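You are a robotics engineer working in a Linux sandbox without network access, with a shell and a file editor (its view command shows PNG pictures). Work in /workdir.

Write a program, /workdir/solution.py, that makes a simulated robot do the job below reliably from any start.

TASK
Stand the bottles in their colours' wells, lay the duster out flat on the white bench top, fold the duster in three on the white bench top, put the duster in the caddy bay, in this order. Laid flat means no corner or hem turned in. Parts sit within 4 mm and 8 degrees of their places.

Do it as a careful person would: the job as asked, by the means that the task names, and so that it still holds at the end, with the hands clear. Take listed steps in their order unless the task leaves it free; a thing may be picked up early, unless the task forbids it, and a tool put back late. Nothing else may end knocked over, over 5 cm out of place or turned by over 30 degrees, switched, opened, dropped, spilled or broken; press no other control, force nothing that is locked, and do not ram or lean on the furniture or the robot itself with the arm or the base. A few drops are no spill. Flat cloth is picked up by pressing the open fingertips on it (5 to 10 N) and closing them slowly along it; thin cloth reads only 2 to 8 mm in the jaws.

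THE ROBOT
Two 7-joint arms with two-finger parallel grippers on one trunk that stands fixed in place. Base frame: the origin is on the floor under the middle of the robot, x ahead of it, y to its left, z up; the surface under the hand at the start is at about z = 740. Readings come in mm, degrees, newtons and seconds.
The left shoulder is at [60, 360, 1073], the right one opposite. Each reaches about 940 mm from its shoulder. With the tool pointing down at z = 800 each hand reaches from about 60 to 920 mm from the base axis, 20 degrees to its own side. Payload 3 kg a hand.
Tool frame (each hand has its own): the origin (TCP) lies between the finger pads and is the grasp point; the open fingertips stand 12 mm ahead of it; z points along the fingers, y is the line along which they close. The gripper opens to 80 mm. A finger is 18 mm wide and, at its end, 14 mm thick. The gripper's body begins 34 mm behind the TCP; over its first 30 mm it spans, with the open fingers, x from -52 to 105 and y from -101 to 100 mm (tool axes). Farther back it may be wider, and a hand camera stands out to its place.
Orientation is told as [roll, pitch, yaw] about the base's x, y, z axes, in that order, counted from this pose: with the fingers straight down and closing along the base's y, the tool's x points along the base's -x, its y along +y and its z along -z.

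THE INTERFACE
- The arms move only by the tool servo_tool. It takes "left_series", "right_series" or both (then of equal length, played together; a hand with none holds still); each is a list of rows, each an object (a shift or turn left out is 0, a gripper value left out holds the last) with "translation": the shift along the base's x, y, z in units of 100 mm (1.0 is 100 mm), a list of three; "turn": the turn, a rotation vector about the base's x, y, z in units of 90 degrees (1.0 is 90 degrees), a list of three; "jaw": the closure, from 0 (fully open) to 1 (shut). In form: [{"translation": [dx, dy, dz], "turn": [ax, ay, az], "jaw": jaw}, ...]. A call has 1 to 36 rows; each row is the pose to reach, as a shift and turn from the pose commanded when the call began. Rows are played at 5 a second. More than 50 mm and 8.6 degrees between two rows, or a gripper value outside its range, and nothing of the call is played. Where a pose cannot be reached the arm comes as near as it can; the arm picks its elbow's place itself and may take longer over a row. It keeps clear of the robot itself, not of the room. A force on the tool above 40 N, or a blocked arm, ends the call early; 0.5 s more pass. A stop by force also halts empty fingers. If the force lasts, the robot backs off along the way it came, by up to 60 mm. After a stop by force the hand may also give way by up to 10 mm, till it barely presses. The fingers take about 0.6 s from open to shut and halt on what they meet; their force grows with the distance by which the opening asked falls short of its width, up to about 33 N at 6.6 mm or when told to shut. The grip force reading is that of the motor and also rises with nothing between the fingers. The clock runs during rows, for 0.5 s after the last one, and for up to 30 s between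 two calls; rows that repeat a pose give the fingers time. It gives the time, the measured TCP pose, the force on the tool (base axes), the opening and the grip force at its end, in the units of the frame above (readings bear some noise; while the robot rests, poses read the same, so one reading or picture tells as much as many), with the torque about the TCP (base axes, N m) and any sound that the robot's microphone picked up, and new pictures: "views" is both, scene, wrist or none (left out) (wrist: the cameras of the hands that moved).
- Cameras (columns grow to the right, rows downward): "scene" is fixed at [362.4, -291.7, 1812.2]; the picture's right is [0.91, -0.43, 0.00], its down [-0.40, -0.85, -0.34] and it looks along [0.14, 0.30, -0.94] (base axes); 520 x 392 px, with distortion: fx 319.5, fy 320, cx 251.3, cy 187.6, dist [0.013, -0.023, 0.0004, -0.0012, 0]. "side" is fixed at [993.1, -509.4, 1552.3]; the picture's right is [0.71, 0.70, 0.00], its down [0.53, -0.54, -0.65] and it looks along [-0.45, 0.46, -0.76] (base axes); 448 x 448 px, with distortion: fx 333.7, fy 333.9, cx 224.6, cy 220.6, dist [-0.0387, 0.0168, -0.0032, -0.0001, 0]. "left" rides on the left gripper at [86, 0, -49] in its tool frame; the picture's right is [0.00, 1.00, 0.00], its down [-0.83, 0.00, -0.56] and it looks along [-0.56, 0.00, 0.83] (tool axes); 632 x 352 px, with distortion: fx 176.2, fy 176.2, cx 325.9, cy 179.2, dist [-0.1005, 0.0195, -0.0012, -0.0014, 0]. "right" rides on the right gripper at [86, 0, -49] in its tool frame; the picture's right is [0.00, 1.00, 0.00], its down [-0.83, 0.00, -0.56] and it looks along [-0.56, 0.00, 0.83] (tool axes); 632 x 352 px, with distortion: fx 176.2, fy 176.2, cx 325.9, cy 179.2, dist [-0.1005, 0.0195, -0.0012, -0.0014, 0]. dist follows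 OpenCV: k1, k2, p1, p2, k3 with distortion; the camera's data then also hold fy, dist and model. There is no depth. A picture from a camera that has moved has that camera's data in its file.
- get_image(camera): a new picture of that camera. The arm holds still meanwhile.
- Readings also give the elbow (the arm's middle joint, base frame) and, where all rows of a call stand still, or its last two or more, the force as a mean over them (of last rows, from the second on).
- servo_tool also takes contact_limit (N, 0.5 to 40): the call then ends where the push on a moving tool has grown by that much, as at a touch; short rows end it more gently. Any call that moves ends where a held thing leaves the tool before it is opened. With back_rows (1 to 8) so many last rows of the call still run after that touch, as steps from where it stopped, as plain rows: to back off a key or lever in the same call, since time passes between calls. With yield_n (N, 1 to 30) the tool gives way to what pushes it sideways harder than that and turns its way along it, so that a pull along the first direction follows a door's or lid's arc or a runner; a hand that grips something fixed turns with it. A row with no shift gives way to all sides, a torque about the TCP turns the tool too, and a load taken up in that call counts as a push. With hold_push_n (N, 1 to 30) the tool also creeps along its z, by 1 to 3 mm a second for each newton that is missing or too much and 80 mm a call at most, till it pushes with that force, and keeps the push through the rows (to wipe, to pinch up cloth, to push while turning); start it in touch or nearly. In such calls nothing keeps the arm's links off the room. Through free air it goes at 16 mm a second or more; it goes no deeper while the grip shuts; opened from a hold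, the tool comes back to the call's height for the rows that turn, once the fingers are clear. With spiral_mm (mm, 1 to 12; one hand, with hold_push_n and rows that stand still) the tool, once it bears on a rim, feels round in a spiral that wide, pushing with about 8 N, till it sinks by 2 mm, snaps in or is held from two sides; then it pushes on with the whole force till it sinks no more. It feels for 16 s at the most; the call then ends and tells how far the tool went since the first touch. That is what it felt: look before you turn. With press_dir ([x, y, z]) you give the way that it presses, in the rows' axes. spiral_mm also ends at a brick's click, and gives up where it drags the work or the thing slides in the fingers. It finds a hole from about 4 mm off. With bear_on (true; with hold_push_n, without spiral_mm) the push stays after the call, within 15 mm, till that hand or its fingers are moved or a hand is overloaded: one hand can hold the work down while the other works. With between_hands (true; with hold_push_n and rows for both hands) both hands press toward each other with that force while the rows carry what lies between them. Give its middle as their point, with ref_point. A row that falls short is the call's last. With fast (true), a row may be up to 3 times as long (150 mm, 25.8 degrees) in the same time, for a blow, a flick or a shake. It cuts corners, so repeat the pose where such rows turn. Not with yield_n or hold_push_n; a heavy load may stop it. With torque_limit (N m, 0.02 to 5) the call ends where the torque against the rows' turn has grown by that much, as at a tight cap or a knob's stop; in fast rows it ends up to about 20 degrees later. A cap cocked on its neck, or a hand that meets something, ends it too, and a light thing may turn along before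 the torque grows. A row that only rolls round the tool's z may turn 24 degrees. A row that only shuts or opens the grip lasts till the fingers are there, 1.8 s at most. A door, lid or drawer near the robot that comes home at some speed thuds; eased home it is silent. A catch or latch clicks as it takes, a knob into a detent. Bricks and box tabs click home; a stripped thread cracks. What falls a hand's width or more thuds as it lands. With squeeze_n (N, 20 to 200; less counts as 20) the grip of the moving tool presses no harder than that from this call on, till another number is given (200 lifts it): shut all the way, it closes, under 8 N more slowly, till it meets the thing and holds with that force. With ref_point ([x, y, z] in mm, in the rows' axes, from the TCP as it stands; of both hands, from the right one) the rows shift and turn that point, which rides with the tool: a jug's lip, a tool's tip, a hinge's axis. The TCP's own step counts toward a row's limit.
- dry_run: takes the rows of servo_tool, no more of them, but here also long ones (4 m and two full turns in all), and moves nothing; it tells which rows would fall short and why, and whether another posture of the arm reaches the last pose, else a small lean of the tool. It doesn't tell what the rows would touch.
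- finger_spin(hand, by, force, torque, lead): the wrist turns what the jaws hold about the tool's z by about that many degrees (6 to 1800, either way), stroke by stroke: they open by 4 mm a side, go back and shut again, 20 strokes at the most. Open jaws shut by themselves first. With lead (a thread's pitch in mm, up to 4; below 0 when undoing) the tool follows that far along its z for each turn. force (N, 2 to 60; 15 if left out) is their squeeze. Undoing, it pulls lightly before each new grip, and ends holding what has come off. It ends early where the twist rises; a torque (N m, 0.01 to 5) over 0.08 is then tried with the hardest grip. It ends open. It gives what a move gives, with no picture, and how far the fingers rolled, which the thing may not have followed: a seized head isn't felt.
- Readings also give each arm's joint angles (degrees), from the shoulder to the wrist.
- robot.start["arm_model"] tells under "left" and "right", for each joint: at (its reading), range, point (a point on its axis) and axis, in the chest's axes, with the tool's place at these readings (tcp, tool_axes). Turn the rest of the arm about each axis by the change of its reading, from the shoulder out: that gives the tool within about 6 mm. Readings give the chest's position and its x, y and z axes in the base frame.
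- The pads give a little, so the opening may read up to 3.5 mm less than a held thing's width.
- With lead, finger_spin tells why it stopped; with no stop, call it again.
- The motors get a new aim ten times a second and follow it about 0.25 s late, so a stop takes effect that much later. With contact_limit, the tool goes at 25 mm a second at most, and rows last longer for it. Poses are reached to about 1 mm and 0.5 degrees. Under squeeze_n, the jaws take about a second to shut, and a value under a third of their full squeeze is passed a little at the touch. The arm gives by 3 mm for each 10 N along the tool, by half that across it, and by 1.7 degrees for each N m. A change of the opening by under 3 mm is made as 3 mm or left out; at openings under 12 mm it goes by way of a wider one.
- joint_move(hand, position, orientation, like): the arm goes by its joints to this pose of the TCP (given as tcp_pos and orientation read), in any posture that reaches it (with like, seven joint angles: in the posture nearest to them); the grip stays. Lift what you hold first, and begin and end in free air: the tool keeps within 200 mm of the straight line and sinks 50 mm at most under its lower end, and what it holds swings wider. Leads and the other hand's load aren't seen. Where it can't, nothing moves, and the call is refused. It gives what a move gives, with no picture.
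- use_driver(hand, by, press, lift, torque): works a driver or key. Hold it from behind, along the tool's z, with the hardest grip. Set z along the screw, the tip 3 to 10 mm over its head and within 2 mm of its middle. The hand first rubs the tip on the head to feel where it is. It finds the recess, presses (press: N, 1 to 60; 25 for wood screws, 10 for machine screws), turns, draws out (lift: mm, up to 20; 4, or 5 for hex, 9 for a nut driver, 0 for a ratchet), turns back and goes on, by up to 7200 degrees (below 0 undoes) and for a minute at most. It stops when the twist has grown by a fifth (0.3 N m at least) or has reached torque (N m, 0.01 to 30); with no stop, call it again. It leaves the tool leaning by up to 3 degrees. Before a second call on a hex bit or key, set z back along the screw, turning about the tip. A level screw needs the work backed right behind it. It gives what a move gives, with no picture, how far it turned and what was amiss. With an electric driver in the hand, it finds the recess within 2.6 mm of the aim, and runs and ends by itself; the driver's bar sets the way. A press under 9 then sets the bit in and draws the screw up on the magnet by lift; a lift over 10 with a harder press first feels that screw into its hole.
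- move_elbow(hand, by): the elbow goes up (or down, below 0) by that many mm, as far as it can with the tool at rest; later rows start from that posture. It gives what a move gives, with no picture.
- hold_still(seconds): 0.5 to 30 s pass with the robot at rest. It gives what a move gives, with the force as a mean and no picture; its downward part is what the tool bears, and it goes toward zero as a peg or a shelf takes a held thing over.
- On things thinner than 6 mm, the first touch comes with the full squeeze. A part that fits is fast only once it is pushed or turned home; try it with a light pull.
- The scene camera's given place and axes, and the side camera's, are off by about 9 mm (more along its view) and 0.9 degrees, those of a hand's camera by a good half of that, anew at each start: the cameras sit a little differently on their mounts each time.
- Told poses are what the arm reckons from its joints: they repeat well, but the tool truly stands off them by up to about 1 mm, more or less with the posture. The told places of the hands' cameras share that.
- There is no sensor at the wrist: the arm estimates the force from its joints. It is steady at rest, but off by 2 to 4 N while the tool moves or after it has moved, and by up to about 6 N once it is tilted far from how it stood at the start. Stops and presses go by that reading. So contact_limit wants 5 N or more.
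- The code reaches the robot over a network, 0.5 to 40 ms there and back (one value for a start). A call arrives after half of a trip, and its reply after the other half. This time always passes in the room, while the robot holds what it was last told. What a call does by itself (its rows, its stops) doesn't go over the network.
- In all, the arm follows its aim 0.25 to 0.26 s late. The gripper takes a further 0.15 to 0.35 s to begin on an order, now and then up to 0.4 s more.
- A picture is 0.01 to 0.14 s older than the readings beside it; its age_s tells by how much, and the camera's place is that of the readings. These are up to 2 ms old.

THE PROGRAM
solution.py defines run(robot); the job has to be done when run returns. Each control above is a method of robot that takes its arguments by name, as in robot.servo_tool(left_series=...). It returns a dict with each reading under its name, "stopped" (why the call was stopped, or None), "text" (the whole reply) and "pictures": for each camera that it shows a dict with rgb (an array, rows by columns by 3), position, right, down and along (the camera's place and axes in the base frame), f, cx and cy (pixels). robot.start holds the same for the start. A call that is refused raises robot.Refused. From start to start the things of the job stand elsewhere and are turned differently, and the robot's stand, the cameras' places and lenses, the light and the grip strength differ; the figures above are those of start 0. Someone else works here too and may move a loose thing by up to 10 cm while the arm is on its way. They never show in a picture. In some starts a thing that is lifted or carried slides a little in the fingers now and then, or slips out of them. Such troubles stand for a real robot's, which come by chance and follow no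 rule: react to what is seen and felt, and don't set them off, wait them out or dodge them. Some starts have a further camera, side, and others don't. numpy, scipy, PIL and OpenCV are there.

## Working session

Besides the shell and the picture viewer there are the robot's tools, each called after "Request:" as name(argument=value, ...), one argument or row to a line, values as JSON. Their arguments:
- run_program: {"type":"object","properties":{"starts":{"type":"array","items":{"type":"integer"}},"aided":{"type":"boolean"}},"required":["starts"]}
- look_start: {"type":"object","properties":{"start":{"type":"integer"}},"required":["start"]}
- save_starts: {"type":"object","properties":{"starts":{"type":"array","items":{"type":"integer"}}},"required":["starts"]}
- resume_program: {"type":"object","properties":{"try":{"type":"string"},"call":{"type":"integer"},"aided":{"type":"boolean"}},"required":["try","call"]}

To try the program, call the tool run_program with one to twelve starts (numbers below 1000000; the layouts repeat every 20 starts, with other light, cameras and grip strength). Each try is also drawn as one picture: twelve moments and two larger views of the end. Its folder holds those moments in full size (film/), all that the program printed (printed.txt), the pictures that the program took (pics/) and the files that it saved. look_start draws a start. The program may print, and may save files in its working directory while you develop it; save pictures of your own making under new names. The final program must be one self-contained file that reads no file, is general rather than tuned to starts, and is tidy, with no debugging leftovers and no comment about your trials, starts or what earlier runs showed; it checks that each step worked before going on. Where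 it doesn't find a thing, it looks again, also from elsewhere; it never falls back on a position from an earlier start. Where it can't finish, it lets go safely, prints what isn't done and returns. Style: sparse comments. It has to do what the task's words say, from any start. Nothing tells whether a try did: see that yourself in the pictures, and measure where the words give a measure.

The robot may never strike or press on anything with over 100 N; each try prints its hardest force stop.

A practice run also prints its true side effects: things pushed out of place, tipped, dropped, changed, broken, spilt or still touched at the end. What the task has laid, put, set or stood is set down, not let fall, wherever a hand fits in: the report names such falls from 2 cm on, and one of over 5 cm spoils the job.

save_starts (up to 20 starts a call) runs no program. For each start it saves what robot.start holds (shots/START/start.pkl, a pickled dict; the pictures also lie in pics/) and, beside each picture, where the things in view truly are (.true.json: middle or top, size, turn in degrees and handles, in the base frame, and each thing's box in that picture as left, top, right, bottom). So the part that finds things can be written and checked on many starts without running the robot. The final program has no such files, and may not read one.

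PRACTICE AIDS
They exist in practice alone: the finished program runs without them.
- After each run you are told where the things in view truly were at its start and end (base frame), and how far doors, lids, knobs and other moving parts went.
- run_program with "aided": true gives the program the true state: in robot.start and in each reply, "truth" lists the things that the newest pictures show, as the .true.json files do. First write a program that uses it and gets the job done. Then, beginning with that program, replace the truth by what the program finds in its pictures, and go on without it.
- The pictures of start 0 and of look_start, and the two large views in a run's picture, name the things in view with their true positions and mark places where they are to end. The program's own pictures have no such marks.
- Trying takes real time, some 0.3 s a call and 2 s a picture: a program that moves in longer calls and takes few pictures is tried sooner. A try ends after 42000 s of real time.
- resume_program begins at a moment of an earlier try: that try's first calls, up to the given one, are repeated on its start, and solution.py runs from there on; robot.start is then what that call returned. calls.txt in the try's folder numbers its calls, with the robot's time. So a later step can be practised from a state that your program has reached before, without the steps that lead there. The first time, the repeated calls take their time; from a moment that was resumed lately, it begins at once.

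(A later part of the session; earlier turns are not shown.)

```bash
cd /workdir && cat src/z_run.py src/debug.py src/exp.py src/run_all.py src/run_bottles.py; ls runs/045_start97 runs/045_start99; cat dev/lib.py; cat dev/sub.py
```

```text
def run(robot):
    arms = Arms(robot)
    bench = Bench(arms)
    work, undone = BottleWork(arms, bench), 'the bottles are not all in their wells, and the duster is not put away'
    try:
        bench.explore()
        work.run()
        work, undone = DusterWork(arms, bench), 'the duster does not lie folded in the bay'
        work.run()
    except Exception as trouble:
        print(f'Not done: {undone} ({trouble or type(trouble).__name__}).')
        with contextlib.suppress(robot.Refused):
            work.let_go()
    arms.park(*HANDS)


import time, pickle, traceback, sys
np.set_printoptions(precision=1, suppress=True, linewidth=190)
LOG = open('log.txt', 'w')
def log(*a): print(*a, file=LOG, flush=True)
def fmt(x):
    if isinstance(x, Bottle): return f'<{x.colour} {x.cap} ax{(x.axis*57.3)[:2]} q={x.quality:.2f}>'
    if isinstance(x, np.ndarray): return str(x).replace('\n', '') if x.size < 40 else f'arr{x.shape}'
    if isinstance(x, (list, tuple)): return '[' + ','.join(fmt(y) for y in x[:9]) + ']'
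    if isinstance(x, dict): return '{' + ','.join(f'{k}:{fmt(v)}' for k, v in x.items()) + '}'
    if isinstance(x, (float, np.floating)): return f'{x:.2f}'
    if isinstance(x, View): return 'V%s' % getattr(x, 'n', '')
    if hasattr(x, 'dbg'): return x.dbg()
    return str(x)[:40]
DEPTH = [0]; G = {}
def trace(cls, name, pre=True):
    f = getattr(cls, name) if cls else globals()[name]
    def w(*a, **k):
        args = fmt(a[1:] if cls else a)
        if pre: log('  ' * DEPTH[0] + f'{name}{args}')
        DEPTH[0] += 1
        try: r = f(*a, **k)
        except (Retry, Failed) as e:
            if not hasattr(e, 'seen'):
                e.seen = 1; tb = traceback.extract_tb(e.__traceback__)[-1]; m = f'!! {type(e).__name__} {e} in {tb.name}:{tb.lineno} call {G["n"]}'; log(m); print(m)
            raise
        finally: DEPTH[0] -= 1
        if r is not None or not pre: log('  ' * DEPTH[0] + f'{name}{"" if pre else args} -> {fmt(r)}')
        return r
    if cls: setattr(cls, name, w)
    else: globals()[name] = w
class Spy:
    def __init__(s, robot): s.r = robot; s.start = robot.start; s.Refused = robot.Refused; G['n'] = G.get('n0', 0); G['spy'] = s; s.T = {}
    def __getattr__(s, name):
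        def call(**k):
            r = getattr(s.r, name)(**k); G['n'] += 1
            if name == 'dry_run': log('  ' * DEPTH[0] + f'#{G["n"]} dry', {a: str(b)[:200] for a, b in r.items() if 'short' in a}); return r
            t = '  ' * DEPTH[0] + f'#{G["n"]} t={r.get("time")} '
            for h in HANDS:
                if h + '_series' in k: t += f'{h[0]}{len(k[h+"_series"])} {np.array(r[h+"_tcp_pos"])}{np.array(r[h+"_orientation"])[::-1].round()} F{np.array(r[h+"_contact_force"]).round()} w={r[h+"_gripper_width"]} q3={r[h+"_joint angles"][2]:.0f} '
            extra = {a: str(b)[:150] for a, b in r.items() if a not in s.start and a not in ('text', 'stopped', 'truth', 'pictures') and 'mean' not in a and 'allow' not in a and 'stop' not in a}
            log(t, (r['stopped'] or '')[:110], extra or '')
            if r['stopped'] and 'left the tool' in r['stopped']: print(t.strip(), 'SLIP')
            if r.get('pictures'):
                for th in r.get('truth', []):
                    key = th.get('own_corners') or [th.get('centre'), th.get('tilt')]
                    if s.T.get(th['name'], (None,))[0] != key and 'centre' in th: log('  ' * DEPTH[0] + '   TRUE', th['name'], th['centre'], th.get('tilt', ''), th.get('own_corners', ''), th.get('lies_open', ''), th.get('top_z', ''))
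                    s.T[th['name']] = (key, th)
            return r
        return call
_view = Bench.view
def view(self, hand):
    v = _view(self, hand); v.n = f'{G["n"]}{hand[0]}'
    pickle.dump(({**v.picture, 'rgb': cv2.imencode('.png', v.picture['rgb'][..., ::-1])[1]}, v.hand_pose, self.arms.width(hand), self.mounts[hand], {k: t[1] for k, t in G['spy'].T.items()}), open(f'v{G["n"]:03d}{hand[0]}.pkl', 'wb'))
    return v
Bench.view = view
def save_state(bench, name='state.pkl'):
    pickle.dump(dict(mounts=bench.mounts, edge=bench.edge, leaflet=bench.leaflet, caddy=bench.caddy.__dict__, n=G['n']), open(name, 'wb'))
for n in ('advance', 'pick', 'carry', 'in_hand', 'set_down', 'insert', 'stand_up', 'let_go', 'relay', 'make_room', 'lay_at', 'can_swing'): trace(BottleWork, n)
for n in ('survey', 'route', 'free_spot'): trace(Bench, n)
for n in ('fit_well', 'find_bottle', 'find_leaflet', 'find_edge', 'fit_mount'): trace(None, n, False)
trace(Caddy, 'follow')
def _dbg(s): return f'<D mid{s.middle} {s.length:.0f}x{s.width:.0f} ax{heading(s.long_axis):.0f} open={s.openness():.3f} nc={len(s.corners)} hem={s.hem.mean():.2f}>'
Duster.dbg = _dbg
for n in [n for n, f in vars(DusterWork).items() if callable(f) and n not in ('__init__', 'carry', 'spot', 'run', 'holds', 'has_room', 'press', 'release', 'grips', 'abreast', 'hoist', 'thirds', 'can_take', 'plan_fold', 'in_place')]: trace(DusterWork, n)
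_look = DusterWork.look
def look(self, *a, **k):
    d = _look(self, *a, **k); t = G['spy'].T.get('duster', (0, {}))[1]
    print(f'L{G["n"]} {d.length:.0f}x{d.width:.0f} o={d.openness():.2f}/{t.get("lies_open")} c{len(d.corners)} k{sum(map(len, d.creases()))} b{len(d.blunt_corners())} z{t.get("top_z", 740) - 740:.0f}', end='; ')
    G.setdefault('looks', []).append((G['n'], d.middle)); pickle.dump(G['looks'], open('looks.pkl', 'wb'))
    return d
DusterWork.look = look
def _say(name, f):
    g = getattr(DusterWork, name)
    def w(self, *a, **k):
        print(f(*a), end=' '); return g(self, *a, **k)
    setattr(DusterWork, name, w)
_say('drag', lambda *a: 'DRAG'); _say('smooth', lambda *a: 'SMOOTH'); _say('fold', lambda *a: 'FOLD'); _say('hang_out', lambda *a: 'HANG'); _say('stow', lambda *a: 'STOW')
_say('take', lambda g, i: '<%.0f>' % heading(-across(g['left'][2] - g['right'][2])))
_say('spread', lambda *a: 'FLIP' if a[-1] else 'SAME')
_flap = Duster.flap
def flap(self, d):
    r = _flap(self, d); print(f'flap {r:.0f}', end=' '); return r
Duster.flap = flap
_init = Duster.__init__
def init(self, views, near, caddy, z=BENCH + 3):
    _init(self, views, near, caddy, z)
    if z > BENCH + 5:
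        t = G['spy'].T.get('duster', (0, {'centre': [0, 0]}))[1]
        print('BAY', (caddy.local(self.middle) - (0, BAY_ROW)).round(), (caddy.local(t['centre']) - (0, BAY_ROW)).round(), f'{self.length:.0f}x{self.width:.0f} a{heading(self.long_axis):.0f}', t.get('lies_open'), end='; ')
Duster.__init__ = init
def resume(robot, run):
    S = pickle.load(open(f'/workdir/runs/{run}/state.pkl', 'rb'))
    arms = Arms(Spy(robot)); bench = Bench(arms)
    bench.mounts, bench.edge, bench.leaflet = S['mounts'], S['edge'], S['leaflet']
    bench.caddy = Caddy.__new__(Caddy); bench.caddy.__dict__ = S['caddy']
    bench.bottles = {c: Bottle(c, at_height(bench.caddy.well(c), CADDY_FLOOR + CAP_HEIGHT)) for c in HUES}
    bench.cloth = np.linalg.norm(WORKSPACE.xy - (bench.edge + 195, 30), axis=-1) < 100
    return arms, bench, DusterWork(arms, bench)
def dus(arms, tag='', cam='scene'):
    r = arms.robot.get_image(camera=cam)
    for t in r['truth']:
        if t['name'] == 'duster':
            print(tag, np.array(t['own_corners']).astype(int).tolist(), t['lies_open'], t['top_z']); return np.array(t['own_corners'])
def run(robot):
    t0 = time.time()
    arms = Arms(Spy(robot)); bench = Bench(arms)
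    try:
        bench.explore(); save_state(bench)
        work = BottleWork(arms, bench); work.run()
        save_state(bench); work = DusterWork(arms, bench)
        print('seated', G['n'], work.spot(), end='; ')
        work.run()
        arms.park(*HANDS)
    except (Failed, Retry) as e: print('failed', e)
    print('real', round(time.time() - t0))
trace(Bottle, 'fitted', False)
def run(robot):
    t0 = time.time()
    arms = Arms(Spy(robot)); bench = Bench(arms)
    try:
        bench.explore(); save_state(bench)
        work = BottleWork(arms, bench); work.run()
        arms.park(*HANDS); save_state(bench)
        print('seated', [work.seated(c) for c in HUES], 'calls', G['n'], 'real', round(time.time() - t0))
    except Failed as e: print('failed', e)
runs/045_start97:
calls.txt
film
film.png
log.txt
pics
printed.txt
solution.py
state.pkl
v002l.pkl
v002r.pkl
v003l.pkl
v003r.pkl
v004l.pkl
v004r.pkl
v005l.pkl
v005r.pkl
v006r.pkl
v007r.pkl
v008r.pkl
v011l.pkl
v013l.pkl
v015l.pkl
v022r.pkl
v024r.pkl
v026r.pkl
v027r.pkl
v032r.pkl
v035l.pkl
v037l.pkl
v039l.pkl
v046r.pkl
v048r.pkl
v050r.pkl
v051r.pkl
v056r.pkl
v059l.pkl
v061l.pkl
v063l.pkl
v070r.pkl
v072r.pkl
v074r.pkl
v075r.pkl
v080r.pkl
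v083l.pkl
v085l.pkl
v088l.pkl
v095r.pkl
v097r.pkl
v099r.pkl
v104l.pkl
v104r.pkl
v105l.pkl
v105r.pkl
v106l.pkl
v106r.pkl
v107l.pkl
v107r.pkl
v109r.pkl
v110r.pkl
v118l.pkl
v118r.pkl
v119l.pkl
v119r.pkl
v120l.pkl
v120r.pkl
v121l.pkl
v121r.pkl
v123r.pkl
v124r.pkl
v132l.pkl
v132r.pkl
v133l.pkl
v133r.pkl
v134l.pkl
v134r.pkl
v135l.pkl
v135r.pkl
v137r.pkl
v138r.pkl
v146l.pkl
v146r.pkl
v147l.pkl
v147r.pkl
v148l.pkl
v148r.pkl
v149l.pkl
v149r.pkl
v151r.pkl
v152r.pkl
v160l.pkl
v160r.pkl
v161l.pkl
v161r.pkl
v162l.pkl
v162r.pkl
v163l.pkl
v163r.pkl
v165r.pkl
v166r.pkl
v174l.pkl
v174r.pkl
v175l.pkl
v175r.pkl
v176l.pkl
v176r.pkl
v177l.pkl
v177r.pkl
v179r.pkl
v180r.pkl
v188l.pkl
v188r.pkl
v189l.pkl
v189r.pkl
v190l.pkl
v190r.pkl
v191l.pkl
v191r.pkl
v193r.pkl
v194r.pkl
v202l.pkl
v202r.pkl
v203l.pkl
v203r.pkl
v204l.pkl
v204r.pkl
v205l.pkl
v205r.pkl
v207r.pkl
v208r.pkl
v216l.pkl
v216r.pkl
v217l.pkl
v217r.pkl
v218l.pkl
v218r.pkl
v219l.pkl
v219r.pkl
v221r.pkl
v222r.pkl
v230l.pkl
v230r.pkl
v231l.pkl
v231r.pkl
v232l.pkl
v232r.pkl
v233l.pkl
v233r.pkl
v236r.pkl
v237r.pkl
v245l.pkl
v245r.pkl
v246l.pkl
v246r.pkl
v247l.pkl
v247r.pkl
v248l.pkl
v248r.pkl
v250r.pkl
v251r.pkl
v259l.pkl
v259r.pkl
v260l.pkl
v260r.pkl
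v261l.pkl
v261r.pkl
v262l.pkl
v262r.pkl
v264r.pkl
v265r.pkl
v273l.pkl
v273r.pkl
v274l.pkl
v274r.pkl
v275l.pkl
v275r.pkl
v276l.pkl
v276r.pkl
v278r.pkl
v279r.pkl
v287l.pkl
v287r.pkl
v288l.pkl
v288r.pkl
v289l.pkl
v289r.pkl
v290l.pkl
v290r.pkl

runs/045_start99:
calls.txt
film
film.png
log.txt
pics
printed.txt
solution.py
state.pkl
v002l.pkl
v002r.pkl
v003l.pkl
v003r.pkl
v004l.pkl
v004r.pkl
v005l.pkl
v005r.pkl
v006r.pkl
v007r.pkl
v008r.pkl
v011r.pkl
v013r.pkl
v015r.pkl
v016r.pkl
v021r.pkl
v023r.pkl
v025r.pkl
v027r.pkl
v028r.pkl
v033r.pkl
v035r.pkl
v037r.pkl
v043l.pkl
v043r.pkl
v044l.pkl
v044r.pkl
v045l.pkl
v045r.pkl
v046l.pkl
v046r.pkl
v048r.pkl
v049r.pkl
v059r.pkl
v060r.pkl
v062r.pkl
v069l.pkl
v069r.pkl
v070l.pkl
v070r.pkl
v071l.pkl
v071r.pkl
v072l.pkl
v072r.pkl
v074r.pkl
v075r.pkl
v090r.pkl
v091r.pkl
v093r.pkl
v096r.pkl
v123l.pkl
v123r.pkl
v124l.pkl
v124r.pkl
v125l.pkl
v125r.pkl
v126l.pkl
v126r.pkl
v128l.pkl
v128r.pkl
v129l.pkl
v129r.pkl
v130l.pkl
v130r.pkl
v131l.pkl
v131r.pkl
v133l.pkl
v133r.pkl
v134l.pkl
v134r.pkl
v135l.pkl
v135r.pkl
v136l.pkl
v136r.pkl
v138l.pkl
v138r.pkl
v139l.pkl
v139r.pkl
v140l.pkl
v140r.pkl
v141l.pkl
v141r.pkl
v143l.pkl
v143r.pkl
v144l.pkl
v144r.pkl
v145l.pkl
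v145r.pkl
v146l.pkl
v146r.pkl
v148l.pkl
v148r.pkl
v149l.pkl
v149r.pkl
v150l.pkl
v150r.pkl
v151l.pkl
v151r.pkl
v153l.pkl
v153r.pkl
v154l.pkl
v154r.pkl
v155l.pkl
v155r.pkl
v156l.pkl
v156r.pkl
v158r.pkl
v159r.pkl
v178l.pkl
v180l.pkl
v182l.pkl
v188r.pkl
v189r.pkl
v215l.pkl
v217l.pkl
v219l.pkl
v225r.pkl
v226r.pkl
v250l.pkl
v252l.pkl
v254l.pkl
v260r.pkl
v261r.pkl
v279l.pkl
v281l.pkl
v283l.pkl
v289r.pkl
v290r.pkl
v308l.pkl
v310l.pkl
v312l.pkl
v318r.pkl
v319r.pkl
v337l.pkl
v339l.pkl
v341l.pkl
v347r.pkl
v348r.pkl
v366l.pkl
v368l.pkl
v371l.pkl
v377r.pkl
v378r.pkl
v396l.pkl
v398l.pkl
v400l.pkl
v406r.pkl
v407r.pkl
v425l.pkl
v427l.pkl
v429l.pkl
v443l.pkl
v445l.pkl
v447l.pkl
v461l.pkl
v463l.pkl
v465l.pkl
v479l.pkl
v481l.pkl
v483l.pkl
v497l.pkl
v499l.pkl
v501l.pkl
v515l.pkl
v517l.pkl
v519l.pkl
v533l.pkl
v535l.pkl
v537l.pkl
v551l.pkl
v553l.pkl
v555l.pkl
v569l.pkl
v571l.pkl
v573l.pkl
v587l.pkl
v589l.pkl
v591l.pkl
v605l.pkl
v607l.pkl
v609l.pkl
v623l.pkl
v625l.pkl
v627l.pkl
v641l.pkl
v643l.pkl
v645l.pkl
v659l.pkl
v661l.pkl
v663l.pkl
v677l.pkl
v679l.pkl
v681l.pkl
v695l.pkl
v697l.pkl
v699l.pkl
import sys,glob,json,pickle,time,os
sys.path.insert(0,'/workdir')
exec(''.join(open(f).read() for f in sorted(glob.glob('/workdir/src/[a-z]_*.py'))))
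from mont import mont
np.set_printoptions(precision=2,suppress=True,linewidth=190)
_s=pickle.load(open('/workdir/shots/3/start.pkl','rb'))
def _mount():
    ts=[];Ms=[]
    for i in range(20):
        s=pickle.load(open(f'/workdir/shots/{i}/start.pkl','rb'))
        for h in HANDS:
            r,p,y=s[h+'_orientation']; R=tool_axes(np.r_[0,0,0,y,p,r]); pc=s['pictures'][h]
            ts.append((pc['position']-np.array(s[h+'_tcp_pos']))@R); Ms.append(np.array([pc[k] for k in('right','down','along')])@R)
    return np.mean(ts,0),np.mean(Ms,0)
MT,MA=_mount()
def loadpic(f):
    j=json.load(open(f[:-4]+'.json')); j['rgb']=cv2.imread(f)[...,::-1].copy(); j['position']=np.array(j['position']); return j
def hand_pose(pc):
    A=np.array([pc[k] for k in('right','down','along')]); R=A.T@MA
    return np.r_[pc['position']-R@MT, Rotation.from_matrix(R@np.diag([-1.,1,-1])).as_euler('ZYX',degrees=True)]
def files(run,h): return sorted(glob.glob(f'/workdir/runs/{run}/pics/*_{h}.png'))
def view(f,m=np.zeros(6),opening=80):
    pc=loadpic(f); return View(pc,hand_pose(pc),opening,m)
def views(run,h):
    V=[view(f) for f in files(run,h)]; pads=find_pads(V[:4])
    m=least_squares(lambda m:mount_error(V[0],pads,m),np.zeros(6)).x
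    return [view(f,m) for f in files(run,h)],pads,m
NAMES=dict(blue='glass cleaner bottle',red='bath cleaner bottle',yellow='wood polish bottle',green='air freshener bottle')
def truth(st):
    T={}
    for f in glob.glob(f'/workdir/shots/{st%20}/pics/*.true.json'): T.update({t['name']:t for t in json.load(open(f))['things']})
    for f in glob.glob(f'/workdir/runs/019_start{st%20+20}/truth2.pkl'): T={**pickle.load(open(f,'rb')),**T}
    return T
def load(run,name):
    pc,hp,w,m,T=pickle.load(open(glob.glob(f'/workdir/runs/{run}/v{name}.pkl')[0],'rb'))
    pc['rgb']=cv2.imdecode(pc['rgb'],1)[...,::-1].copy(); v=View(pc,hp,w,m); v.T=T; return v
def rundirs(n,*sts): return [os.path.basename(f) for f in sorted(glob.glob(f'/workdir/runs/{int(n):03d}_*')) if not sts or f.split('start')[-1] in sts]
def sub(f, pairs):
    f='/workdir/src/'+f; s=open(f).read()
    for a,b in pairs:
        assert s.count(a)==1,(a,s.count(a))
        s=s.replace(a,b)
    open(f,'w').write(s)
```

```bash
cd /workdir && awk '/^ *#95 /,/^ *#128 /' runs/045_start97/log.txt | cut -c1-230 | head -90; cat runs/045_start97/printed.txt | head -30
```

```text
    #95 t=198.3 r15 [657.8   3.7 927.8][0. 0. 0.] F[ 0.  0. -1.] w=64.5 q3=35   
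       TRUE air freshener bottle [656.0, 3.0, 818.0] 0   
    #96 t=199.9 r1 [655.6   2.3 913.9][0. 0. 0.] F[-0. -1. -0.] w=64.5 q3=34   
    #97 t=202.4 r10 [655.4   3.4 871.1][-0.  0.  0.] F[-0. -0.  1.] w=64.5 q3=32   
    #98 t=204.3 r1 [655.4   3.3 871.3][-0.  0.  0.] F[-0. -1.  1.] w=26.8 q3=32   
  pick -> True
  insert[green]
    free_spot[[ 408.2 -183.1],50,[right],green]
    free_spot -> [ 408. -184.]
    carry[right,green,[ 408. -184.],0]
      route[right,[655.4   3.3],[ 408. -184.],arr(240, 375)]
      route -> [[ 655.4    3.3] [ 460.  -140. ] [ 408.  -184. ]]
      #99 t=208.3 r13 [ 407.3 -183.2  886.6][0. 0. 0.] F[ 0. -2. -1.] w=26.6 q3=46   
         TRUE air freshener bottle [408.0, -183.0, 831.0] 0   
      in_hand[right,green]
      in_hand -> <green [ 408.2 -183.3  883.1] ax[0. 0.] q=0.90>
    carry -> <green [ 408.2 -183.3  883.1] ax[0. 0.] q=0.90>
    carry[right,green,[ 408.7 -339.1],0]
      route[right,[ 407.3 -183.2],[ 408.7 -339.1],arr(240, 375)]
      route[right,[ 407.3 -183.2],[ 408.7 -339.1],arr(240, 375)]
      route -> [[ 407.3 -183.2] [ 408.7 -339.1]]
      #100 t=210.5 r9 [ 409.3 -318.7  943.2][ 0. -0.  0.] F[-0.  0.  2.] w=0.0 q3=28  stopped in row 8 (right hand): the held thing left the tool; the commanded pose is now the measured one 
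         TRUE air freshener bottle [404.0, -327.0, 787.0] 74   
!! Retry  in shift:918 call 100
let_go[]
  #101 t=211.8 r1 [ 409.4 -318.9  943.4][ 0. -0.  0.] F[-0. -0.  2.] w=54.3 q3=28   
  #102 t=213.1 r4 [ 408.8 -318.8  988.4][ 0. -0.  0.] F[ 0. -1. -1.] w=54.3 q3=26   
survey[]
  #103 t=214.3 l3 [ 430.3  460.  1079.6][ 0. -0.  0.] F[ 2. -1.  0.] w=53.9 q3=-11 r3 [ 408.6 -319.4 1080.4][ 0. -0.  0.] F[-0. -0. -0.] w=54.3 q3=21   
  #104 t=215.8 l5 [ 399.6  400.  1080.5][ 0. 15.  0.] F[ 1.  1. -2.] w=79.9 q3=-5 r5 [ 420.  -399.8 1079. ][ 0. 15.  0.] F[1. 1. 1.] w=80.1 q3=18   
     TRUE air freshener bottle [405.0, -327.0, 787.0] 74   
  #105 t=218.2 l9 [ 470.1  169.6 1080.4][-0. 20. -0.] F[ 0.  2. -1.] w=79.9 q3=10 r9 [ 470.3 -129.5 1080.5][ 0. 20. -0.] F[ 1. -0.  0.] w=80.1 q3=37   
  #106 t=220.0 l6 [ 560.   150.5 1079.3][-0. -5. -0.] F[ 2. -2. -0.] w=79.9 q3=12 r6 [ 559.9 -149.9 1080.2][-0. -5. -0.] F[-1. -1.  2.] w=80.1 q3=36   
  #107 t=221.9 l7 [ 639.8  330.  1080.2][ 0. 25.  0.] F[-0.  1.  1.] w=79.9 q3=2 r7 [ 620.  -331.4 1079.6][-0. 25.  0.] F[ 1. -1.  0.] w=80.1 q3=29   
  follow[[V104r,V105r,V106r,V107r]]
    fit_well[[V104r,V105r,V106r,V107r],red,[ 562.9 -423.5]] -> [ 562.5 -420.6]
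    fit_well[[V104r,V105r,V106r,V107r],yellow,[ 485.9 -423.8]] -> [ 486.5 -422.5]
    fit_well[[V104r,V105r,V106r,V107r],green,[ 409.  -424.1]] -> [ 409.5 -424. ]
    fit_well[[V104r,V105r,V106r,V107r],blue,[ 639.8 -423.3]] -> [ 638.7 -421.9]
  follow -> True
  find_leaflet[[V104l,V104r,V105l,V105r,V106l,V106r,V107l,V107r],316.00,<<run_path>.Caddy object at 0x7fa2141c16] -> [[ 724.2 -368.4] [ 915.3 -395.2] [ 973.8   20.7] [ 782.7   47.5]]
  find_bottle[[V104l,V104r,V105l,V105r,V106l,V106r,V107l,V107r],green] -> <green [ 404.6 -380.8  795.4] ax[ -1.  -57.1] q=0.76>
advance[<green [ 404.6 -380.8  795.4] ax[ -1.  -57.1] q=0.76>]
  stand_up[<green [ 404.6 -380.8  795.4] ax[ -1.  -57.1] q=0.76>]
    #108 t=231.8 l7 [ 431.1  459.5 1080.3][-0. -0. -0.] F[ 2. -2.  0.] w=79.9 q3=-7   
    #109 t=234.1 r9 [ 404.8 -370.3  928.3][ 0. 10.  0.] F[1. 1. 1.] w=75.9 q3=25   
    #110 t=236.0 r6 [ 405.9 -269.3  927.6][ 0. 10.  0.] F[-0. -2.  1.] w=75.9 q3=34   
    can_swing[right,<green [ 405.1 -379.6  799.3] ax[  0.7 -55.7] q=0.82>]
    can_swing -> False
    make_room[right,<green [ 405.1 -379.6  799.3] ax[  0.7 -55.7] q=0.82>]
      can_swing[right,<green [ 561.4 -106.5  763. ] ax[49.6 28.6] q=0.00>]
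        #111 dry {}
      can_swing -> True
      lay_at[right,<green [ 405.1 -379.6  799.3] ax[  0.7 -55.7] q=0.82>,<green [ 561.4 -106.5  763. ] ax[49.6 28.6] q=0.00>]
        #112 dry {}
        #113 t=240.6 r13 [ 404.8 -320.5  938.5][-89.  -7.  -0.] F[ 1. -0.  1.] w=75.9 q3=51   
        #114 t=246.8 r30 [ 404.4 -320.1  803. ][-89.  -7.  -0.] F[1. 1. 1.] w=75.9 q3=128  stopped in row 29 (right hand): the force on the tool passed its limit at 60 N (the readings are from after th 
!! Retry  in lay_at:1093 call 114
let_go[]
  #115 t=248.0 r1 [ 404.3 -320.1  803. ][-89.  -7.  -0.] F[ 1.  1. -0.] w=80.1 q3=128   
  #116 t=250.4 r7 [ 404.2 -314.4  938.3][-89.  -7.  -0.] F[-1. -0.  0.] w=80.1 q3=51   
survey[]
  #117 t=252.5 l4 [ 430.4  459.8 1079.7][-0. -0. -0.] F[ 3. -1.  1.] w=79.9 q3=-7 r4 [ 404.4 -314.6 1079.3][-89.  -7.  -0.] F[ 1. -2. -2.] w=80.1 q3=37   
  #118 t=256.0 l15 [ 400.2  399.6 1080.4][ 0. 15. -0.] F[ 0.  0. -1.] w=79.9 q3=-1 r15 [ 420.5 -400.5 1080.6][-0. 15.  0.] F[-0. -0. -0.] w=80.1 q3=12   
  #119 t=258.4 l9 [ 470.1  169.8 1079.9][ 0. 20.  0.] F[2. 2. 0.] w=79.9 q3=15 r9 [ 469.5 -129.6 1079.4][-0. 20. -0.] F[ 0. -1.  0.] w=80.1 q3=30   
  #120 t=260.2 l6 [ 560.2  150.2 1080.3][-0. -5.  0.] F[ 2. -1. -1.] w=79.9 q3=16 r6 [ 559.6 -150.3 1080.5][ 0. -5.  0.] F[-1.  0. -1.] w=80.1 q3=29   
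  #121 t=262.2 l7 [ 639.1  330.2 1079.9][ 0. 24.  0.] F[ 0.  1. -0.] w=79.9 q3=7 r7 [ 620.3 -329.9 1080. ][-0. 25.  0.] F[-0. -1.  2.] w=80.1 q3=23   
  follow[[V118r,V119r,V120r,V121r]]
    fit_well[[V118r,V119r,V120r,V121r],red,[ 562.8 -421.8]] -> [ 562.9 -421.3]
    fit_well[[V118r,V119r,V120r,V121r],yellow,[ 485.8 -422.7]] -> [ 486.6 -422.3]
    fit_well[[V118r,V119r,V120r,V121r],green,[ 408.9 -423.5]] -> [ 409.3 -424. ]
    fit_well[[V118r,V119r,V120r,V121r],blue,[ 639.7 -421. ]] -> [ 638.3 -421.4]
  follow -> True
  find_leaflet[[V118l,V118r,V119l,V119r,V120l,V120r,V121l,V121r],316.00,<<run_path>.Caddy object at 0x7fa2141c16] -> [[ 724.2 -368.4] [ 915.3 -395.2] [ 973.8   20.7] [ 782.7   47.5]]
  find_bottle[[V118l,V118r,V119l,V119r,V120l,V120r,V121l,V121r],green] -> <green [ 404.3 -381.   794.7] ax[ -1.3 -57.2] q=0.77>
advance[<green [ 404.3 -381.   794.7] ax[ -1.3 -57.2] q=0.77>]
  stand_up[<green [ 404.3 -381.   794.7] ax[ -1.3 -57.2] q=0.77>]
    #122 t=271.1 l7 [ 430.4  460.7 1079.2][-0.  0.  0.] F[ 2. -0.  1.] w=79.9 q3=-3   
    #123 t=273.4 r9 [ 404.5 -370.   929.1][-0. 10. -0.] F[0. 0. 0.] w=75.9 q3=19   
    #124 t=275.2 r6 [ 405.9 -269.7  927.9][ 0. 10.  0.] F[ 1. -1. -1.] w=75.9 q3=27   
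    can_swing[right,<green [ 405.2 -379.5  800. ] ax[  0.6 -55.6] q=0.82>]
    can_swing -> False
    make_room[right,<green [ 405.2 -379.5  800. ] ax[  0.6 -55.6] q=0.82>]
      can_swing[right,<green [ 561.4 -106.5  763. ] ax[49.6 28.6] q=0.00>]
        #125 dry {}
      can_swing -> True
      lay_at[right,<green [ 405.2 -379.5  800. ] ax[  0.6 -55.6] q=0.82>,<green [ 561.4 -106.5  763. ] ax[49.6 28.6] q=0.00>]
        #126 dry {}
        #127 t=279.7 r13 [ 404.6 -320.7  938. ][-89.  -7.   0.] F[ 0.  1. -0.] w=75.9 q3=44   
        #128 t=287.0 r30 [ 405.3 -320.4  803.3][-89.  -7.  -0.] F[1. 0. 1.] w=75.9 q3=109  stopped in row 29 (right hand): the force on the tool changed by as much as was asked; the commanded pose now  
#100 t=210.5 r9 [ 409.3 -318.7  943.2][ 0. -0.  0.] F[-0.  0.  2.] w=0.0 q3=28 SLIP
!! Retry  in shift:918 call 100
!! Retry  in lay_at:1093 call 114
!! Retry  in lay_at:1093 call 128
!! Retry  in lay_at:1093 call 142
!! Retry  in lay_at:1093 call 156
!! Retry  in lay_at:1093 call 170
!! Retry  in lay_at:1093 call 184
!! Retry  in lay_at:1093 call 198
!! Retry  in lay_at:1093 call 212
!! Retry  in lay_at:1093 call 226
!! Retry  in lay_at:1093 call 241
!! Retry  in lay_at:1093 call 255
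!! Retry  in lay_at:1093 call 269
!! Retry  in lay_at:1093 call 283
failed not in its well: green
real 750
```

View /workdir/runs/045_start97/film.png

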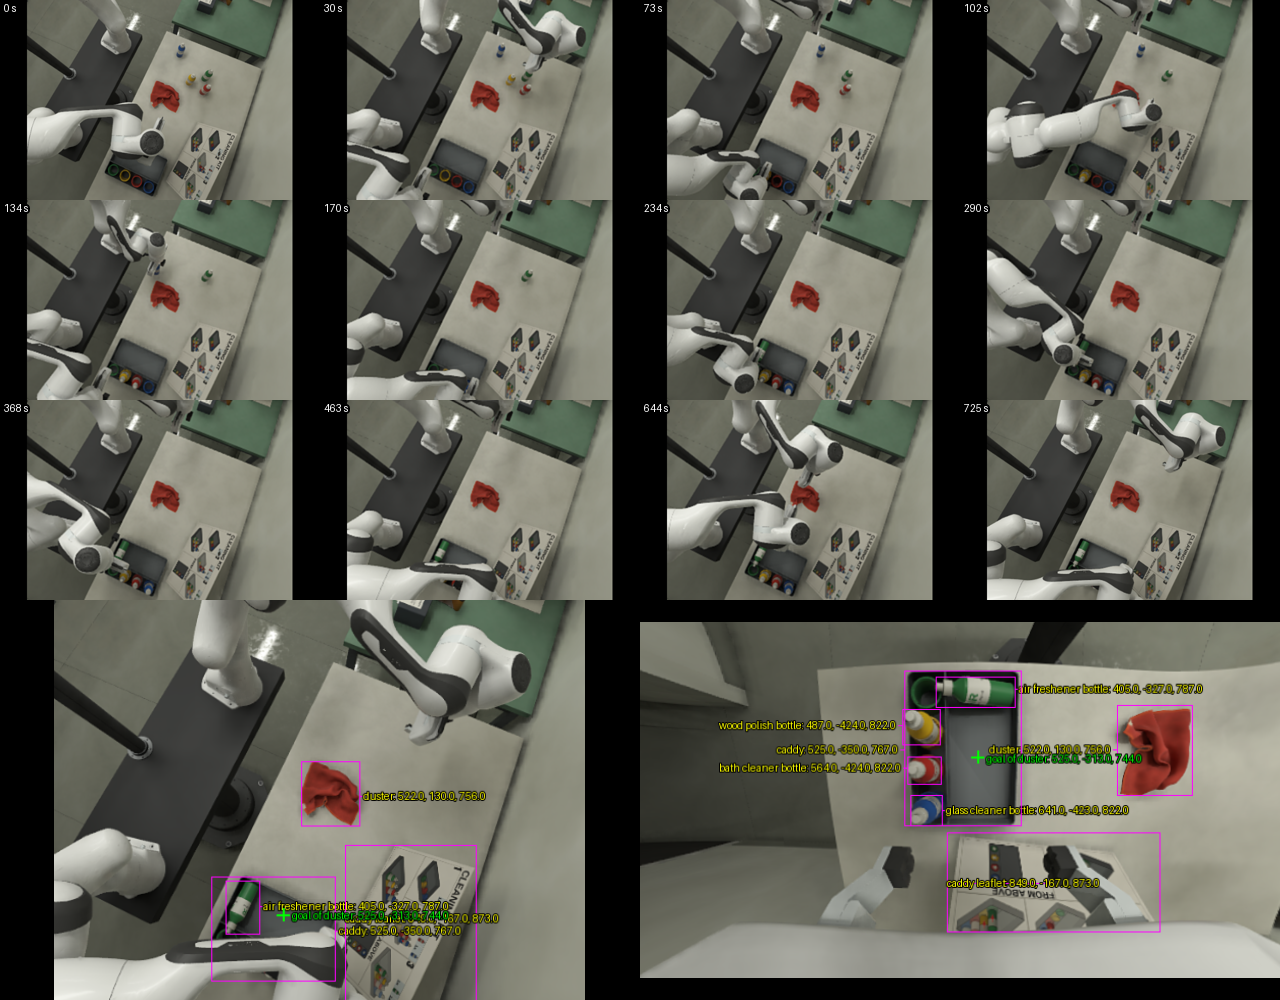

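```bash
cd /workdir && awk '/^ *#36 /,/^ *#128 /' runs/045_start99/log.txt | grep -v -e 'fit_well' -e 'find_leaflet' | cut -c1-210 | grep -v -e ' l[0-9]* \[.* r[0-9]* \[' | head -170
```

```text
    #36 t=86.5 r1 [610.5 149.9 914.7][0. 0. 0.] F[-1. -1.  1.] w=64.0 q3=14   
    #37 t=89.0 r10 [609.5 150.3 871. ][-0.  0.  0.] F[ 0. -2.  1.] w=64.0 q3=13   
    #38 t=90.4 r1 [609.6 150.9 870.6][ 0.  0. -0.] F[-2. -0.  2.] w=28.5 q3=13   
  pick -> True
  insert[yellow]
    free_spot[[ 435.7 -233.5],50,[right],yellow]
    free_spot -> [ 436. -232.]
    carry[right,yellow,[ 436. -232.],0]
      route[right,[609.6 150.9],[ 436. -232.],arr(240, 375)]
      route -> [[ 609.6  150.9] [ 540.   -20. ] [ 436.  -232. ]]
      #39 t=93.7 r16 [ 450.6 -200.9  887.4][ 0. -0.  0.] F[-1. -1.  1.] w=0.0 q3=11  stopped in row 14 (right hand): the held thing left the tool; the commanded pose is now the measured one 
         TRUE wood polish bottle [499.0, -208.0, 763.0] 90   
         TRUE air freshener bottle [358.0, -475.0, 822.0] 0   
         TRUE caddy [475.0, -402.0, 767.0] 0   
!! Retry  in shift:918 call 39
let_go[]
  #40 t=95.0 r1 [ 450.9 -201.1  887.1][-0. -0.  0.] F[-1. -0.  2.] w=53.8 q3=11   
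  #41 t=96.3 r4 [ 450.6 -201.2  938.4][-0. -0.  0.] F[ 0. -2.  1.] w=53.8 q3=11   
survey[]
     TRUE wood polish bottle [498.0, -208.0, 764.0] 90   
  follow[[V43r,V44r,V45r,V46r]]
  follow -> True
  find_bottle[[V43l,V43r,V44l,V44r,V45l,V45r,V46l,V46r],yellow] -> <yellow [ 504.7 -263.6  759. ] ax[  5.8 -56.9] q=0.89>
  find_bottle[[V43l,V43r,V44l,V44r,V45l,V45r,V46l,V46r],blue] -> <blue [583.6 278.  871. ] ax[0. 0.] q=0.90>
advance[<yellow [ 504.7 -263.6  759. ] ax[  5.8 -56.9] q=0.89>]
  stand_up[<yellow [ 504.7 -263.6  759. ] ax[  5.8 -56.9] q=0.89>]
    #47 t=116.0 l7 [ 431.1  459.7 1080.3][-0.  0.  0.] F[ 1. -0. -0.] w=80.0 q3=-2   
    #48 t=118.1 r8 [ 498.3 -252.5  928.2][-0. 10. -0.] F[-1. -1.  1.] w=76.0 q3=5   
    #49 t=119.9 r6 [ 498.5 -153.   927.9][ 0. 10.  0.] F[-1. -2.  2.] w=76.0 q3=11   
    can_swing[right,<yellow [ 505.9 -262.9  757. ] ax[  8.  -56.4] q=0.83>]
    can_swing -> False
    make_room[right,<yellow [ 505.9 -262.9  757. ] ax[  8.  -56.4] q=0.83>]
      can_swing[right,<yellow [ 521.4 -145.5  763. ] ax[ 49.6 -28.6] q=0.00>]
        #50 dry {}
      can_swing -> True
      lay_at[right,<yellow [ 505.9 -262.9  757. ] ax[  8.  -56.4] q=0.83>,<yellow [ 521.4 -145.5  763. ] ax[ 49.6 -28.6] q=0.00>]
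        #51 dry {}
        #52 t=124.0 r11 [ 496.9 -203.3  938.5][-82.   3.  -0.] F[-1. -1.  2.] w=76.0 q3=8   
        #53 t=131.5 r35 [ 498.  -202.8  766.8][-82.   3.  -0.] F[-0. -2.  1.] w=76.0 q3=6   
        #54 t=133.3 r1 [ 497.9 -202.8  766.9][-82.   3.  -0.] F[-0. -2.  1.] w=44.9 q3=6   
        #55 t=137.4 r18 [ 468.8 -114.6  796.5][-30.  -3.   0.] F[ 0. -2. -1.] w=44.9 q3=7   
        #56 t=141.6 r19 [ 468.9 -115.2  767.1][-30.  -3.   0.] F[-0. -1. -0.] w=44.9 q3=5  stopped in row 18 (right hand): the force on the tool changed by as much as was asked; the commanded pose now  
        #57 t=142.7 r1 [ 468.8 -115.2  767.1][-30.  -3.   0.] F[-0. -2.  1.] w=66.7 q3=5   
        #58 t=145.0 r9 [ 465.9 -114.1  938.3][-30.  -3.   0.] F[-1. -2. -0.] w=66.7 q3=13   
      lay_at -> True
advance[<yellow [ 521.4 -145.5  763. ] ax[ 49.6 -28.6] q=0.00>]
  stand_up[<yellow [ 521.4 -145.5  763. ] ax[ 49.6 -28.6] q=0.00>]
    #59 t=147.5 r8 [ 468.9 -164.7  928.1][ 0. 10. -0.] F[-1. -2.  1.] w=75.7 q3=9   
       TRUE wood polish bottle [473.0, -119.0, 764.0] 90   
    #60 t=149.3 r6 [468.6 -64.5 927.9][ 0. 10. -0.] F[-1. -0.  1.] w=75.7 q3=14   
    can_swing[right,<yellow [ 520.8 -146.9  759.4] ax[ 49.4 -28.6] q=0.84>]
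      #61 dry {}
    can_swing -> True
    #62 t=152.3 r11 [ 524.1 -149.4  820.2][-30.  35.  -0.] F[-0. -0. -0.] w=63.6 q3=7   
    #63 t=155.5 r13 [ 524.9 -150.4  763.4][-31.  35.  -0.] F[-1. -1.  1.] w=63.6 q3=7   
    #64 t=156.9 r1 [ 524.8 -150.3  763.5][-30.  35.   0.] F[-1. -1.  2.] w=26.1 q3=7   
    #65 t=160.1 r14 [ 469.6 -118.2  878.5][-31. -24.   0.] F[-1. -1.  1.] w=0.0 q3=-73  stopped in row 9 (right hand): the held thing left the tool; the commanded pose is now the measured one 
       TRUE wood polish bottle [472.0, -117.0, 764.0] 90   
!! Retry  in shift:918 call 65
let_go[]
  #66 t=161.5 r1 [ 469.4 -117.8  878.6][-31. -24.   0.] F[-1.  0.  1.] w=54.2 q3=-73   
  #67 t=162.8 r4 [ 453.4 -108.8  938.3][-31. -24.   0.] F[-1. -2.  1.] w=54.2 q3=-93   
survey[]
  follow[[V69r,V70r,V71r,V72r]]
  follow -> True
  find_bottle[[V69l,V69r,V70l,V70r,V71l,V71r,V72l,V72r],yellow] -> <yellow [ 519.8 -146.8  760.8] ax[ 48.2 -31. ] q=0.88>
  find_bottle[[V69l,V69r,V70l,V70r,V71l,V71r,V72l,V72r],blue] -> <blue [583.2 277.9 871. ] ax[0. 0.] q=0.89>
advance[<yellow [ 519.8 -146.8  760.8] ax[ 48.2 -31. ] q=0.88>]
  stand_up[<yellow [ 519.8 -146.8  760.8] ax[ 48.2 -31. ] q=0.88>]
    #73 t=183.4 l7 [ 429.9  460.1 1080.1][-0. -0. -0.] F[ 1.  0. -0.] w=80.0 q3=1   
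    #74 t=185.9 r10 [ 468.9 -163.7  928.2][-0. 10.  0.] F[-2. -1.  1.] w=76.0 q3=-98   
    #75 t=187.6 r6 [468.1 -64.  927.7][ 0. 10.  0.] F[-1. -2.  1.] w=76.0 q3=-112   
    can_swing[right,<yellow [ 519.1 -145.6  759.1] ax[ 48.7 -29.8] q=0.85>]
      #76 dry {'right hand would fall short': 'row 9, 10 (row 9: joint 1, 7 at its end (1 is at the shoulder); short by 30.0 mm and 14.0 degrees; another posture of the arm reaches the last pose)'}
    can_swing -> False
    make_room[right,<yellow [ 519.1 -145.6  759.1] ax[ 48.7 -29.8] q=0.85>]
      can_swing[right,<yellow [ 521.4 -145.5  763. ] ax[ 49.6 -28.6] q=0.00>]
        #77 dry {'right hand would fall short': 'row 9, 10 (row 9: joint 1, 7 at its end (1 is at the shoulder); short by 29.0 mm and 14.0 degrees; another posture of the arm reaches the last pose)'}
      can_swing -> False
      can_swing[right,<yellow [ 479. -104.  763.] ax[57.3  0. ] q=0.00>]
        #78 dry {'right hand would fall short': "row 10 (row 10: the arm would meet the robot's body; short by 28.0 mm and 13.0 degrees; another posture of the arm reaches the last pose)"}
      can_swing -> False
      can_swing[right,<yellow [ 489.4 -122.5  763. ] ax[49.6 28.6] q=0.00>]
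        #79 dry {'right hand would fall short': "row 10 (row 10: the arm would meet the robot's body; short by 15.0 mm and 7.0 degrees; another posture of the arm reaches the last pose)"}
      can_swing -> False
      can_swing[right,<yellow [ 358.5 -789.4  763. ] ax[-28.6 -49.6] q=0.00>]
        #80 dry {'right hand would fall short': 'row 4, 5 (row 4: joint 3, 4 at its end (1 is at the shoulder); short by 65.0 mm and 21.0 degrees; another posture of the arm reaches the last pose)'}
      can_swing -> False
      can_swing[right,<yellow [ 421.5 -785.4  763. ] ax[ 28.7 -49.6] q=0.00>]
        #81 dry {}
      can_swing -> True
      lay_at[right,<yellow [ 519.1 -145.6  759.1] ax[ 48.7 -29.8] q=0.85>,<yellow [ 421.5 -785.4  763. ] ax[ 28.7 -49.6] q=0.00>]
        #82 dry {}
        #83 t=191.1 r5 [ 467.5 -114.5  938.1][-32.   3.  -0.] F[-0. -1.  1.] w=76.0 q3=-103   
        #84 t=198.4 r34 [ 467.4 -113.2  768. ][-32.   2.  -0.] F[-1. -2.  0.] w=76.0 q3=-132   
        #85 t=200.1 r1 [ 467.3 -113.2  768.1][-32.   2.  -0.] F[-1. -2.  1.] w=44.5 q3=-132   
        #86 t=207.0 r32 [ 391.6 -732.5  797.7][-60.  -2.   0.] F[-0. -2. -1.] w=44.5 q3=-115   
        #87 t=210.5 r20 [ 390.8 -733.6  773.2][-60.  -2.   0.] F[-1. -1. -2.] w=44.5 q3=-118  stopped in row 15 (right hand): the force on the tool changed by as much as was asked; the commanded pose now  
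        #88 t=211.6 r1 [ 391.2 -732.6  773.6][-60.  -2.   0.] F[-2. -1. -0.] w=66.3 q3=-118   
        #89 t=213.8 r8 [ 389.4 -731.6  937.6][-60.  -2.   0.] F[-1. -2.  1.] w=66.3 q3=-91   
      lay_at -> True
advance[<yellow [ 421.5 -785.4  763. ] ax[ 28.7 -49.6] q=0.00>]
  stand_up[<yellow [ 421.5 -785.4  763. ] ax[ 28.7 -49.6] q=0.00>]
    #90 t=217.3 r12 [ 391.4 -782.6  927.4][ 0. 10.  0.] F[-0. -0.  2.] w=76.4 q3=-97   
       TRUE wood polish bottle [395.0, -738.0, 763.0] 90   
    #91 t=219.0 r6 [ 390.9 -682.4  928.2][ 0. 10.  0.] F[-1. -2.  0.] w=76.4 q3=-89   
    can_swing[right,<yellow [ 422.7 -783.8  757.3] ax[ 30.  -48.4] q=0.87>]
      #92 dry {}
    can_swing -> True
    #93 t=222.6 r14 [ 424.8 -786.8  820. ][-58.  35.  -0.] F[-1. -1.  1.] w=64.4 q3=-121   
    #94 t=225.8 r13 [ 424.1 -789.6  764.1][-60.  35.   0.] F[-1. -1.  0.] w=64.4 q3=-125   
    #95 t=227.1 r1 [ 424.1 -789.7  764.2][-60.  35.   0.] F[-0. -1.  0.] w=26.1 q3=-125   
    #96 t=230.7 r14 [ 356.6 -673.4  886.9][-60. -55.   0.] F[-1. -1. -0.] w=26.1 q3=-94   
       TRUE wood polish bottle [358.0, -675.0, 827.0] 0   
    in_hand[right,yellow]
    in_hand -> <yellow [ 360.1 -679.6  882.4] ax[ 1.6 -2.7] q=0.63>
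    set_down[right,<yellow [ 360.1 -679.6  882.4] ax[ 1.6 -2.7] q=0.63>]
      #97 t=231.6 r1 [ 357.  -672.6  882.3][-60. -58.   0.] F[-0. -2. -0.] w=26.1 q3=-98   
      #98 t=233.1 r12 [ 356.8 -672.7  878.8][-60. -58.   0.] F[ 1. -1.  3.] w=26.1 q3=-100  stopped in row 5 (right hand): the force on the tool changed by as much as was asked; the commanded pose now l 
      #99 t=234.4 r1 [ 356.8 -672.8  878.8][-60. -58.   0.] F[ 0. -1.  2.] w=54.2 q3=-100   
      #100 t=235.5 r5 [ 336.9 -639.5  911.5][-60. -58.   0.] F[ 0. -2.  2.] w=54.2 q3=-91   {'right hand out of reach, approached as far as the arm can': "row 3 (row 3: the arm would meet the robot's body; shor
advance[<yellow [ 360.1 -679.6  871. ] ax[0. 0.] q=0.00>]
  #101 dry {'right hand would fall short': "row 1, 2 (row 1: the arm would meet the robot's body; short by 16.0 mm and 0.0 degrees; another posture of the arm reaches the last pose)"}
  #102 dry {'right hand would fall short': "row 1, 2, 3, 4, 5 (row 1: the arm would meet the robot's body; short by 16.0 mm and 0.0 degrees; another posture of the arm reaches the last pose)"}
  #103 dry {'right hand would fall short': "row 1, 2, 3, 4, 5, 6 (row 1: the arm would meet the robot's body; short by 16.0 mm and 0.0 degrees; another posture of the arm reaches the last pose)"}
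  #104 dry {'right hand would fall short': "row 1, 2 (row 1: the arm would meet the robot's body; short by 16.0 mm and 0.0 degrees; another posture of the arm reaches the last pose)"}
  #105 dry {'right hand would fall short': "row 1, 2, 3, 4, 5, 6 (row 1: the arm would meet the robot's body; short by 16.0 mm and 0.0 degrees; another posture of the arm reaches the last pose)"}
  free_spot[[ 360.1 -679.6],75,[left,right],yellow]
  free_spot -> [ 372. -212.]
  relay[<yellow [ 360.1 -679.6  871. ] ax[0. 0.] q=0.00>,[ 372. -212.]]
    #106 dry {'right hand would fall short': "row 1, 2 (row 1: the arm would meet the robot's body; short by 16.0 mm and 0.0 degrees; another posture of the arm reaches the last pose)"}
    #107 dry {'right hand would fall short': "row 1, 2, 5 (row 1: the arm would meet the robot's body; short by 16.0 mm and 0.0 degrees; another posture of the arm reaches the last pose)"}
    #108 dry {'right hand would fall short': "row 1, 2, 3, 4, 5 (row 1: the arm would meet the robot's body; short by 16.0 mm and 0.0 degrees; another posture of the arm reaches the last pose)"}
    #109 dry {'right hand would fall short': "row 1, 2, 5, 6 (row 1: the arm would meet the robot's body; short by 16.0 mm and 0.0 degrees; another posture of the arm reaches the last pose)"}
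    #110 dry {'right hand would fall short': "row 1, 2, 3, 4, 5, 6, 7 (row 1: the arm would meet the robot's body; short by 16.0 mm and 0.0 degrees; another posture of the arm reaches the last pose)"}
    #111 dry {'right hand would fall short': "row 1, 5, 6 (row 1: the arm would meet the robot's body; short by 16.0 mm and 0.0 degrees; another posture of the arm reaches the last pose)"}
    #112 t=236.4 r15 [ 337.1 -639.3  911.7][-60. -58.   0.] F[ 0. -1.  2.] w=54.2 q3=-90   {'right hand out of reach, approached as far as the arm can': "row 1 (row 1: the arm would meet the robot's body; short
    #113 t=237.2 r11 [ 337.1 -639.3  911.7][-60. -58.   0.] F[ 0. -1.  2.] w=54.2 q3=-90   {'right hand out of reach, approached as far as the arm can': "row 1 (row 1: the arm would meet the robot's body; short
    #114 dry {'left hand would fall short': 'row 5, 6, 7, 8, 9, 10 (row 5: the arm is stretched; short by 55.0 mm and 0.0 degrees; another posture of the arm reaches the last pose)'}
    #115 dry {'left hand would fall short': 'row 5, 6, 7, 8, 9 (row 5: the arm is stretched; short by 40.0 mm and 0.0 degrees; another posture of the arm reaches the last pose)'}
    #116 dry {'left hand would fall short': 'row 5, 6, 7, 8, 9, 10 (row 5: the arm is stretched; short by 71.0 mm and 0.0 degrees; another posture of the arm reaches the last pose)'}
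    #117 dry {'left hand would fall short': 'row 5, 6, 7, 8, 9, 10 (row 5: the arm is stretched; short by 27.0 mm and 1.0 degrees; another posture of the arm reaches the last pose)'}
    #118 dry {'left hand would fall short': 'row 5, 6, 7, 8, 9, 10 (row 5: the arm is stretched; short by 88.0 mm and 2.0 degrees; another posture of the arm reaches the last pose)'}
    #119 dry {'left hand would fall short': 'row 5, 6, 7, 8, 9, 10 (row 5: the arm is stretched; short by 16.0 mm and 0.0 degrees; another posture of the arm reaches the last pose)'}
!! Retry  in relay:860 call 119
let_go[]
  #120 t=238.4 r1 [ 337.1 -639.3  911.7][-60. -58.   0.] F[ 0. -1.  2.] w=76.4 q3=-90   
  #121 t=239.1 r4 [ 337.1 -639.3  911.7][-60. -58.   0.] F[ 0. -1.  2.] w=76.4 q3=-90   {'right hand out of reach, approached as far as the arm can': "row 1 (row 1: the arm would meet the robot's body; short by
survey[]
     TRUE wood polish bottle [362.0, -681.0, 818.0] 0   
  follow[[V123r,V124r,V125r,V126r]]
  follow -> False
  find_bottle[[V123l,V123r,V124l,V124r,V125l,V125r,V126l,V126r],red] -> None
  find_bottle[[V123l,V123r,V124l,V124r,V125l,V125r,V126l,V126r],yellow] -> <yellow [ 353.4 -631.4  799.6] ax[55.3  5.6] q=0.70>
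  find_bottle[[V123l,V123r,V124l,V124r,V125l,V125r,V126l,V126r],green] -> None
  find_bottle[[V123l,V123r,V124l,V124r,V125l,V125r,V126l,V126r],blue] -> <blue [585.7 274.8 871. ] ax[0. 0.] q=0.92>
survey[-50]
```

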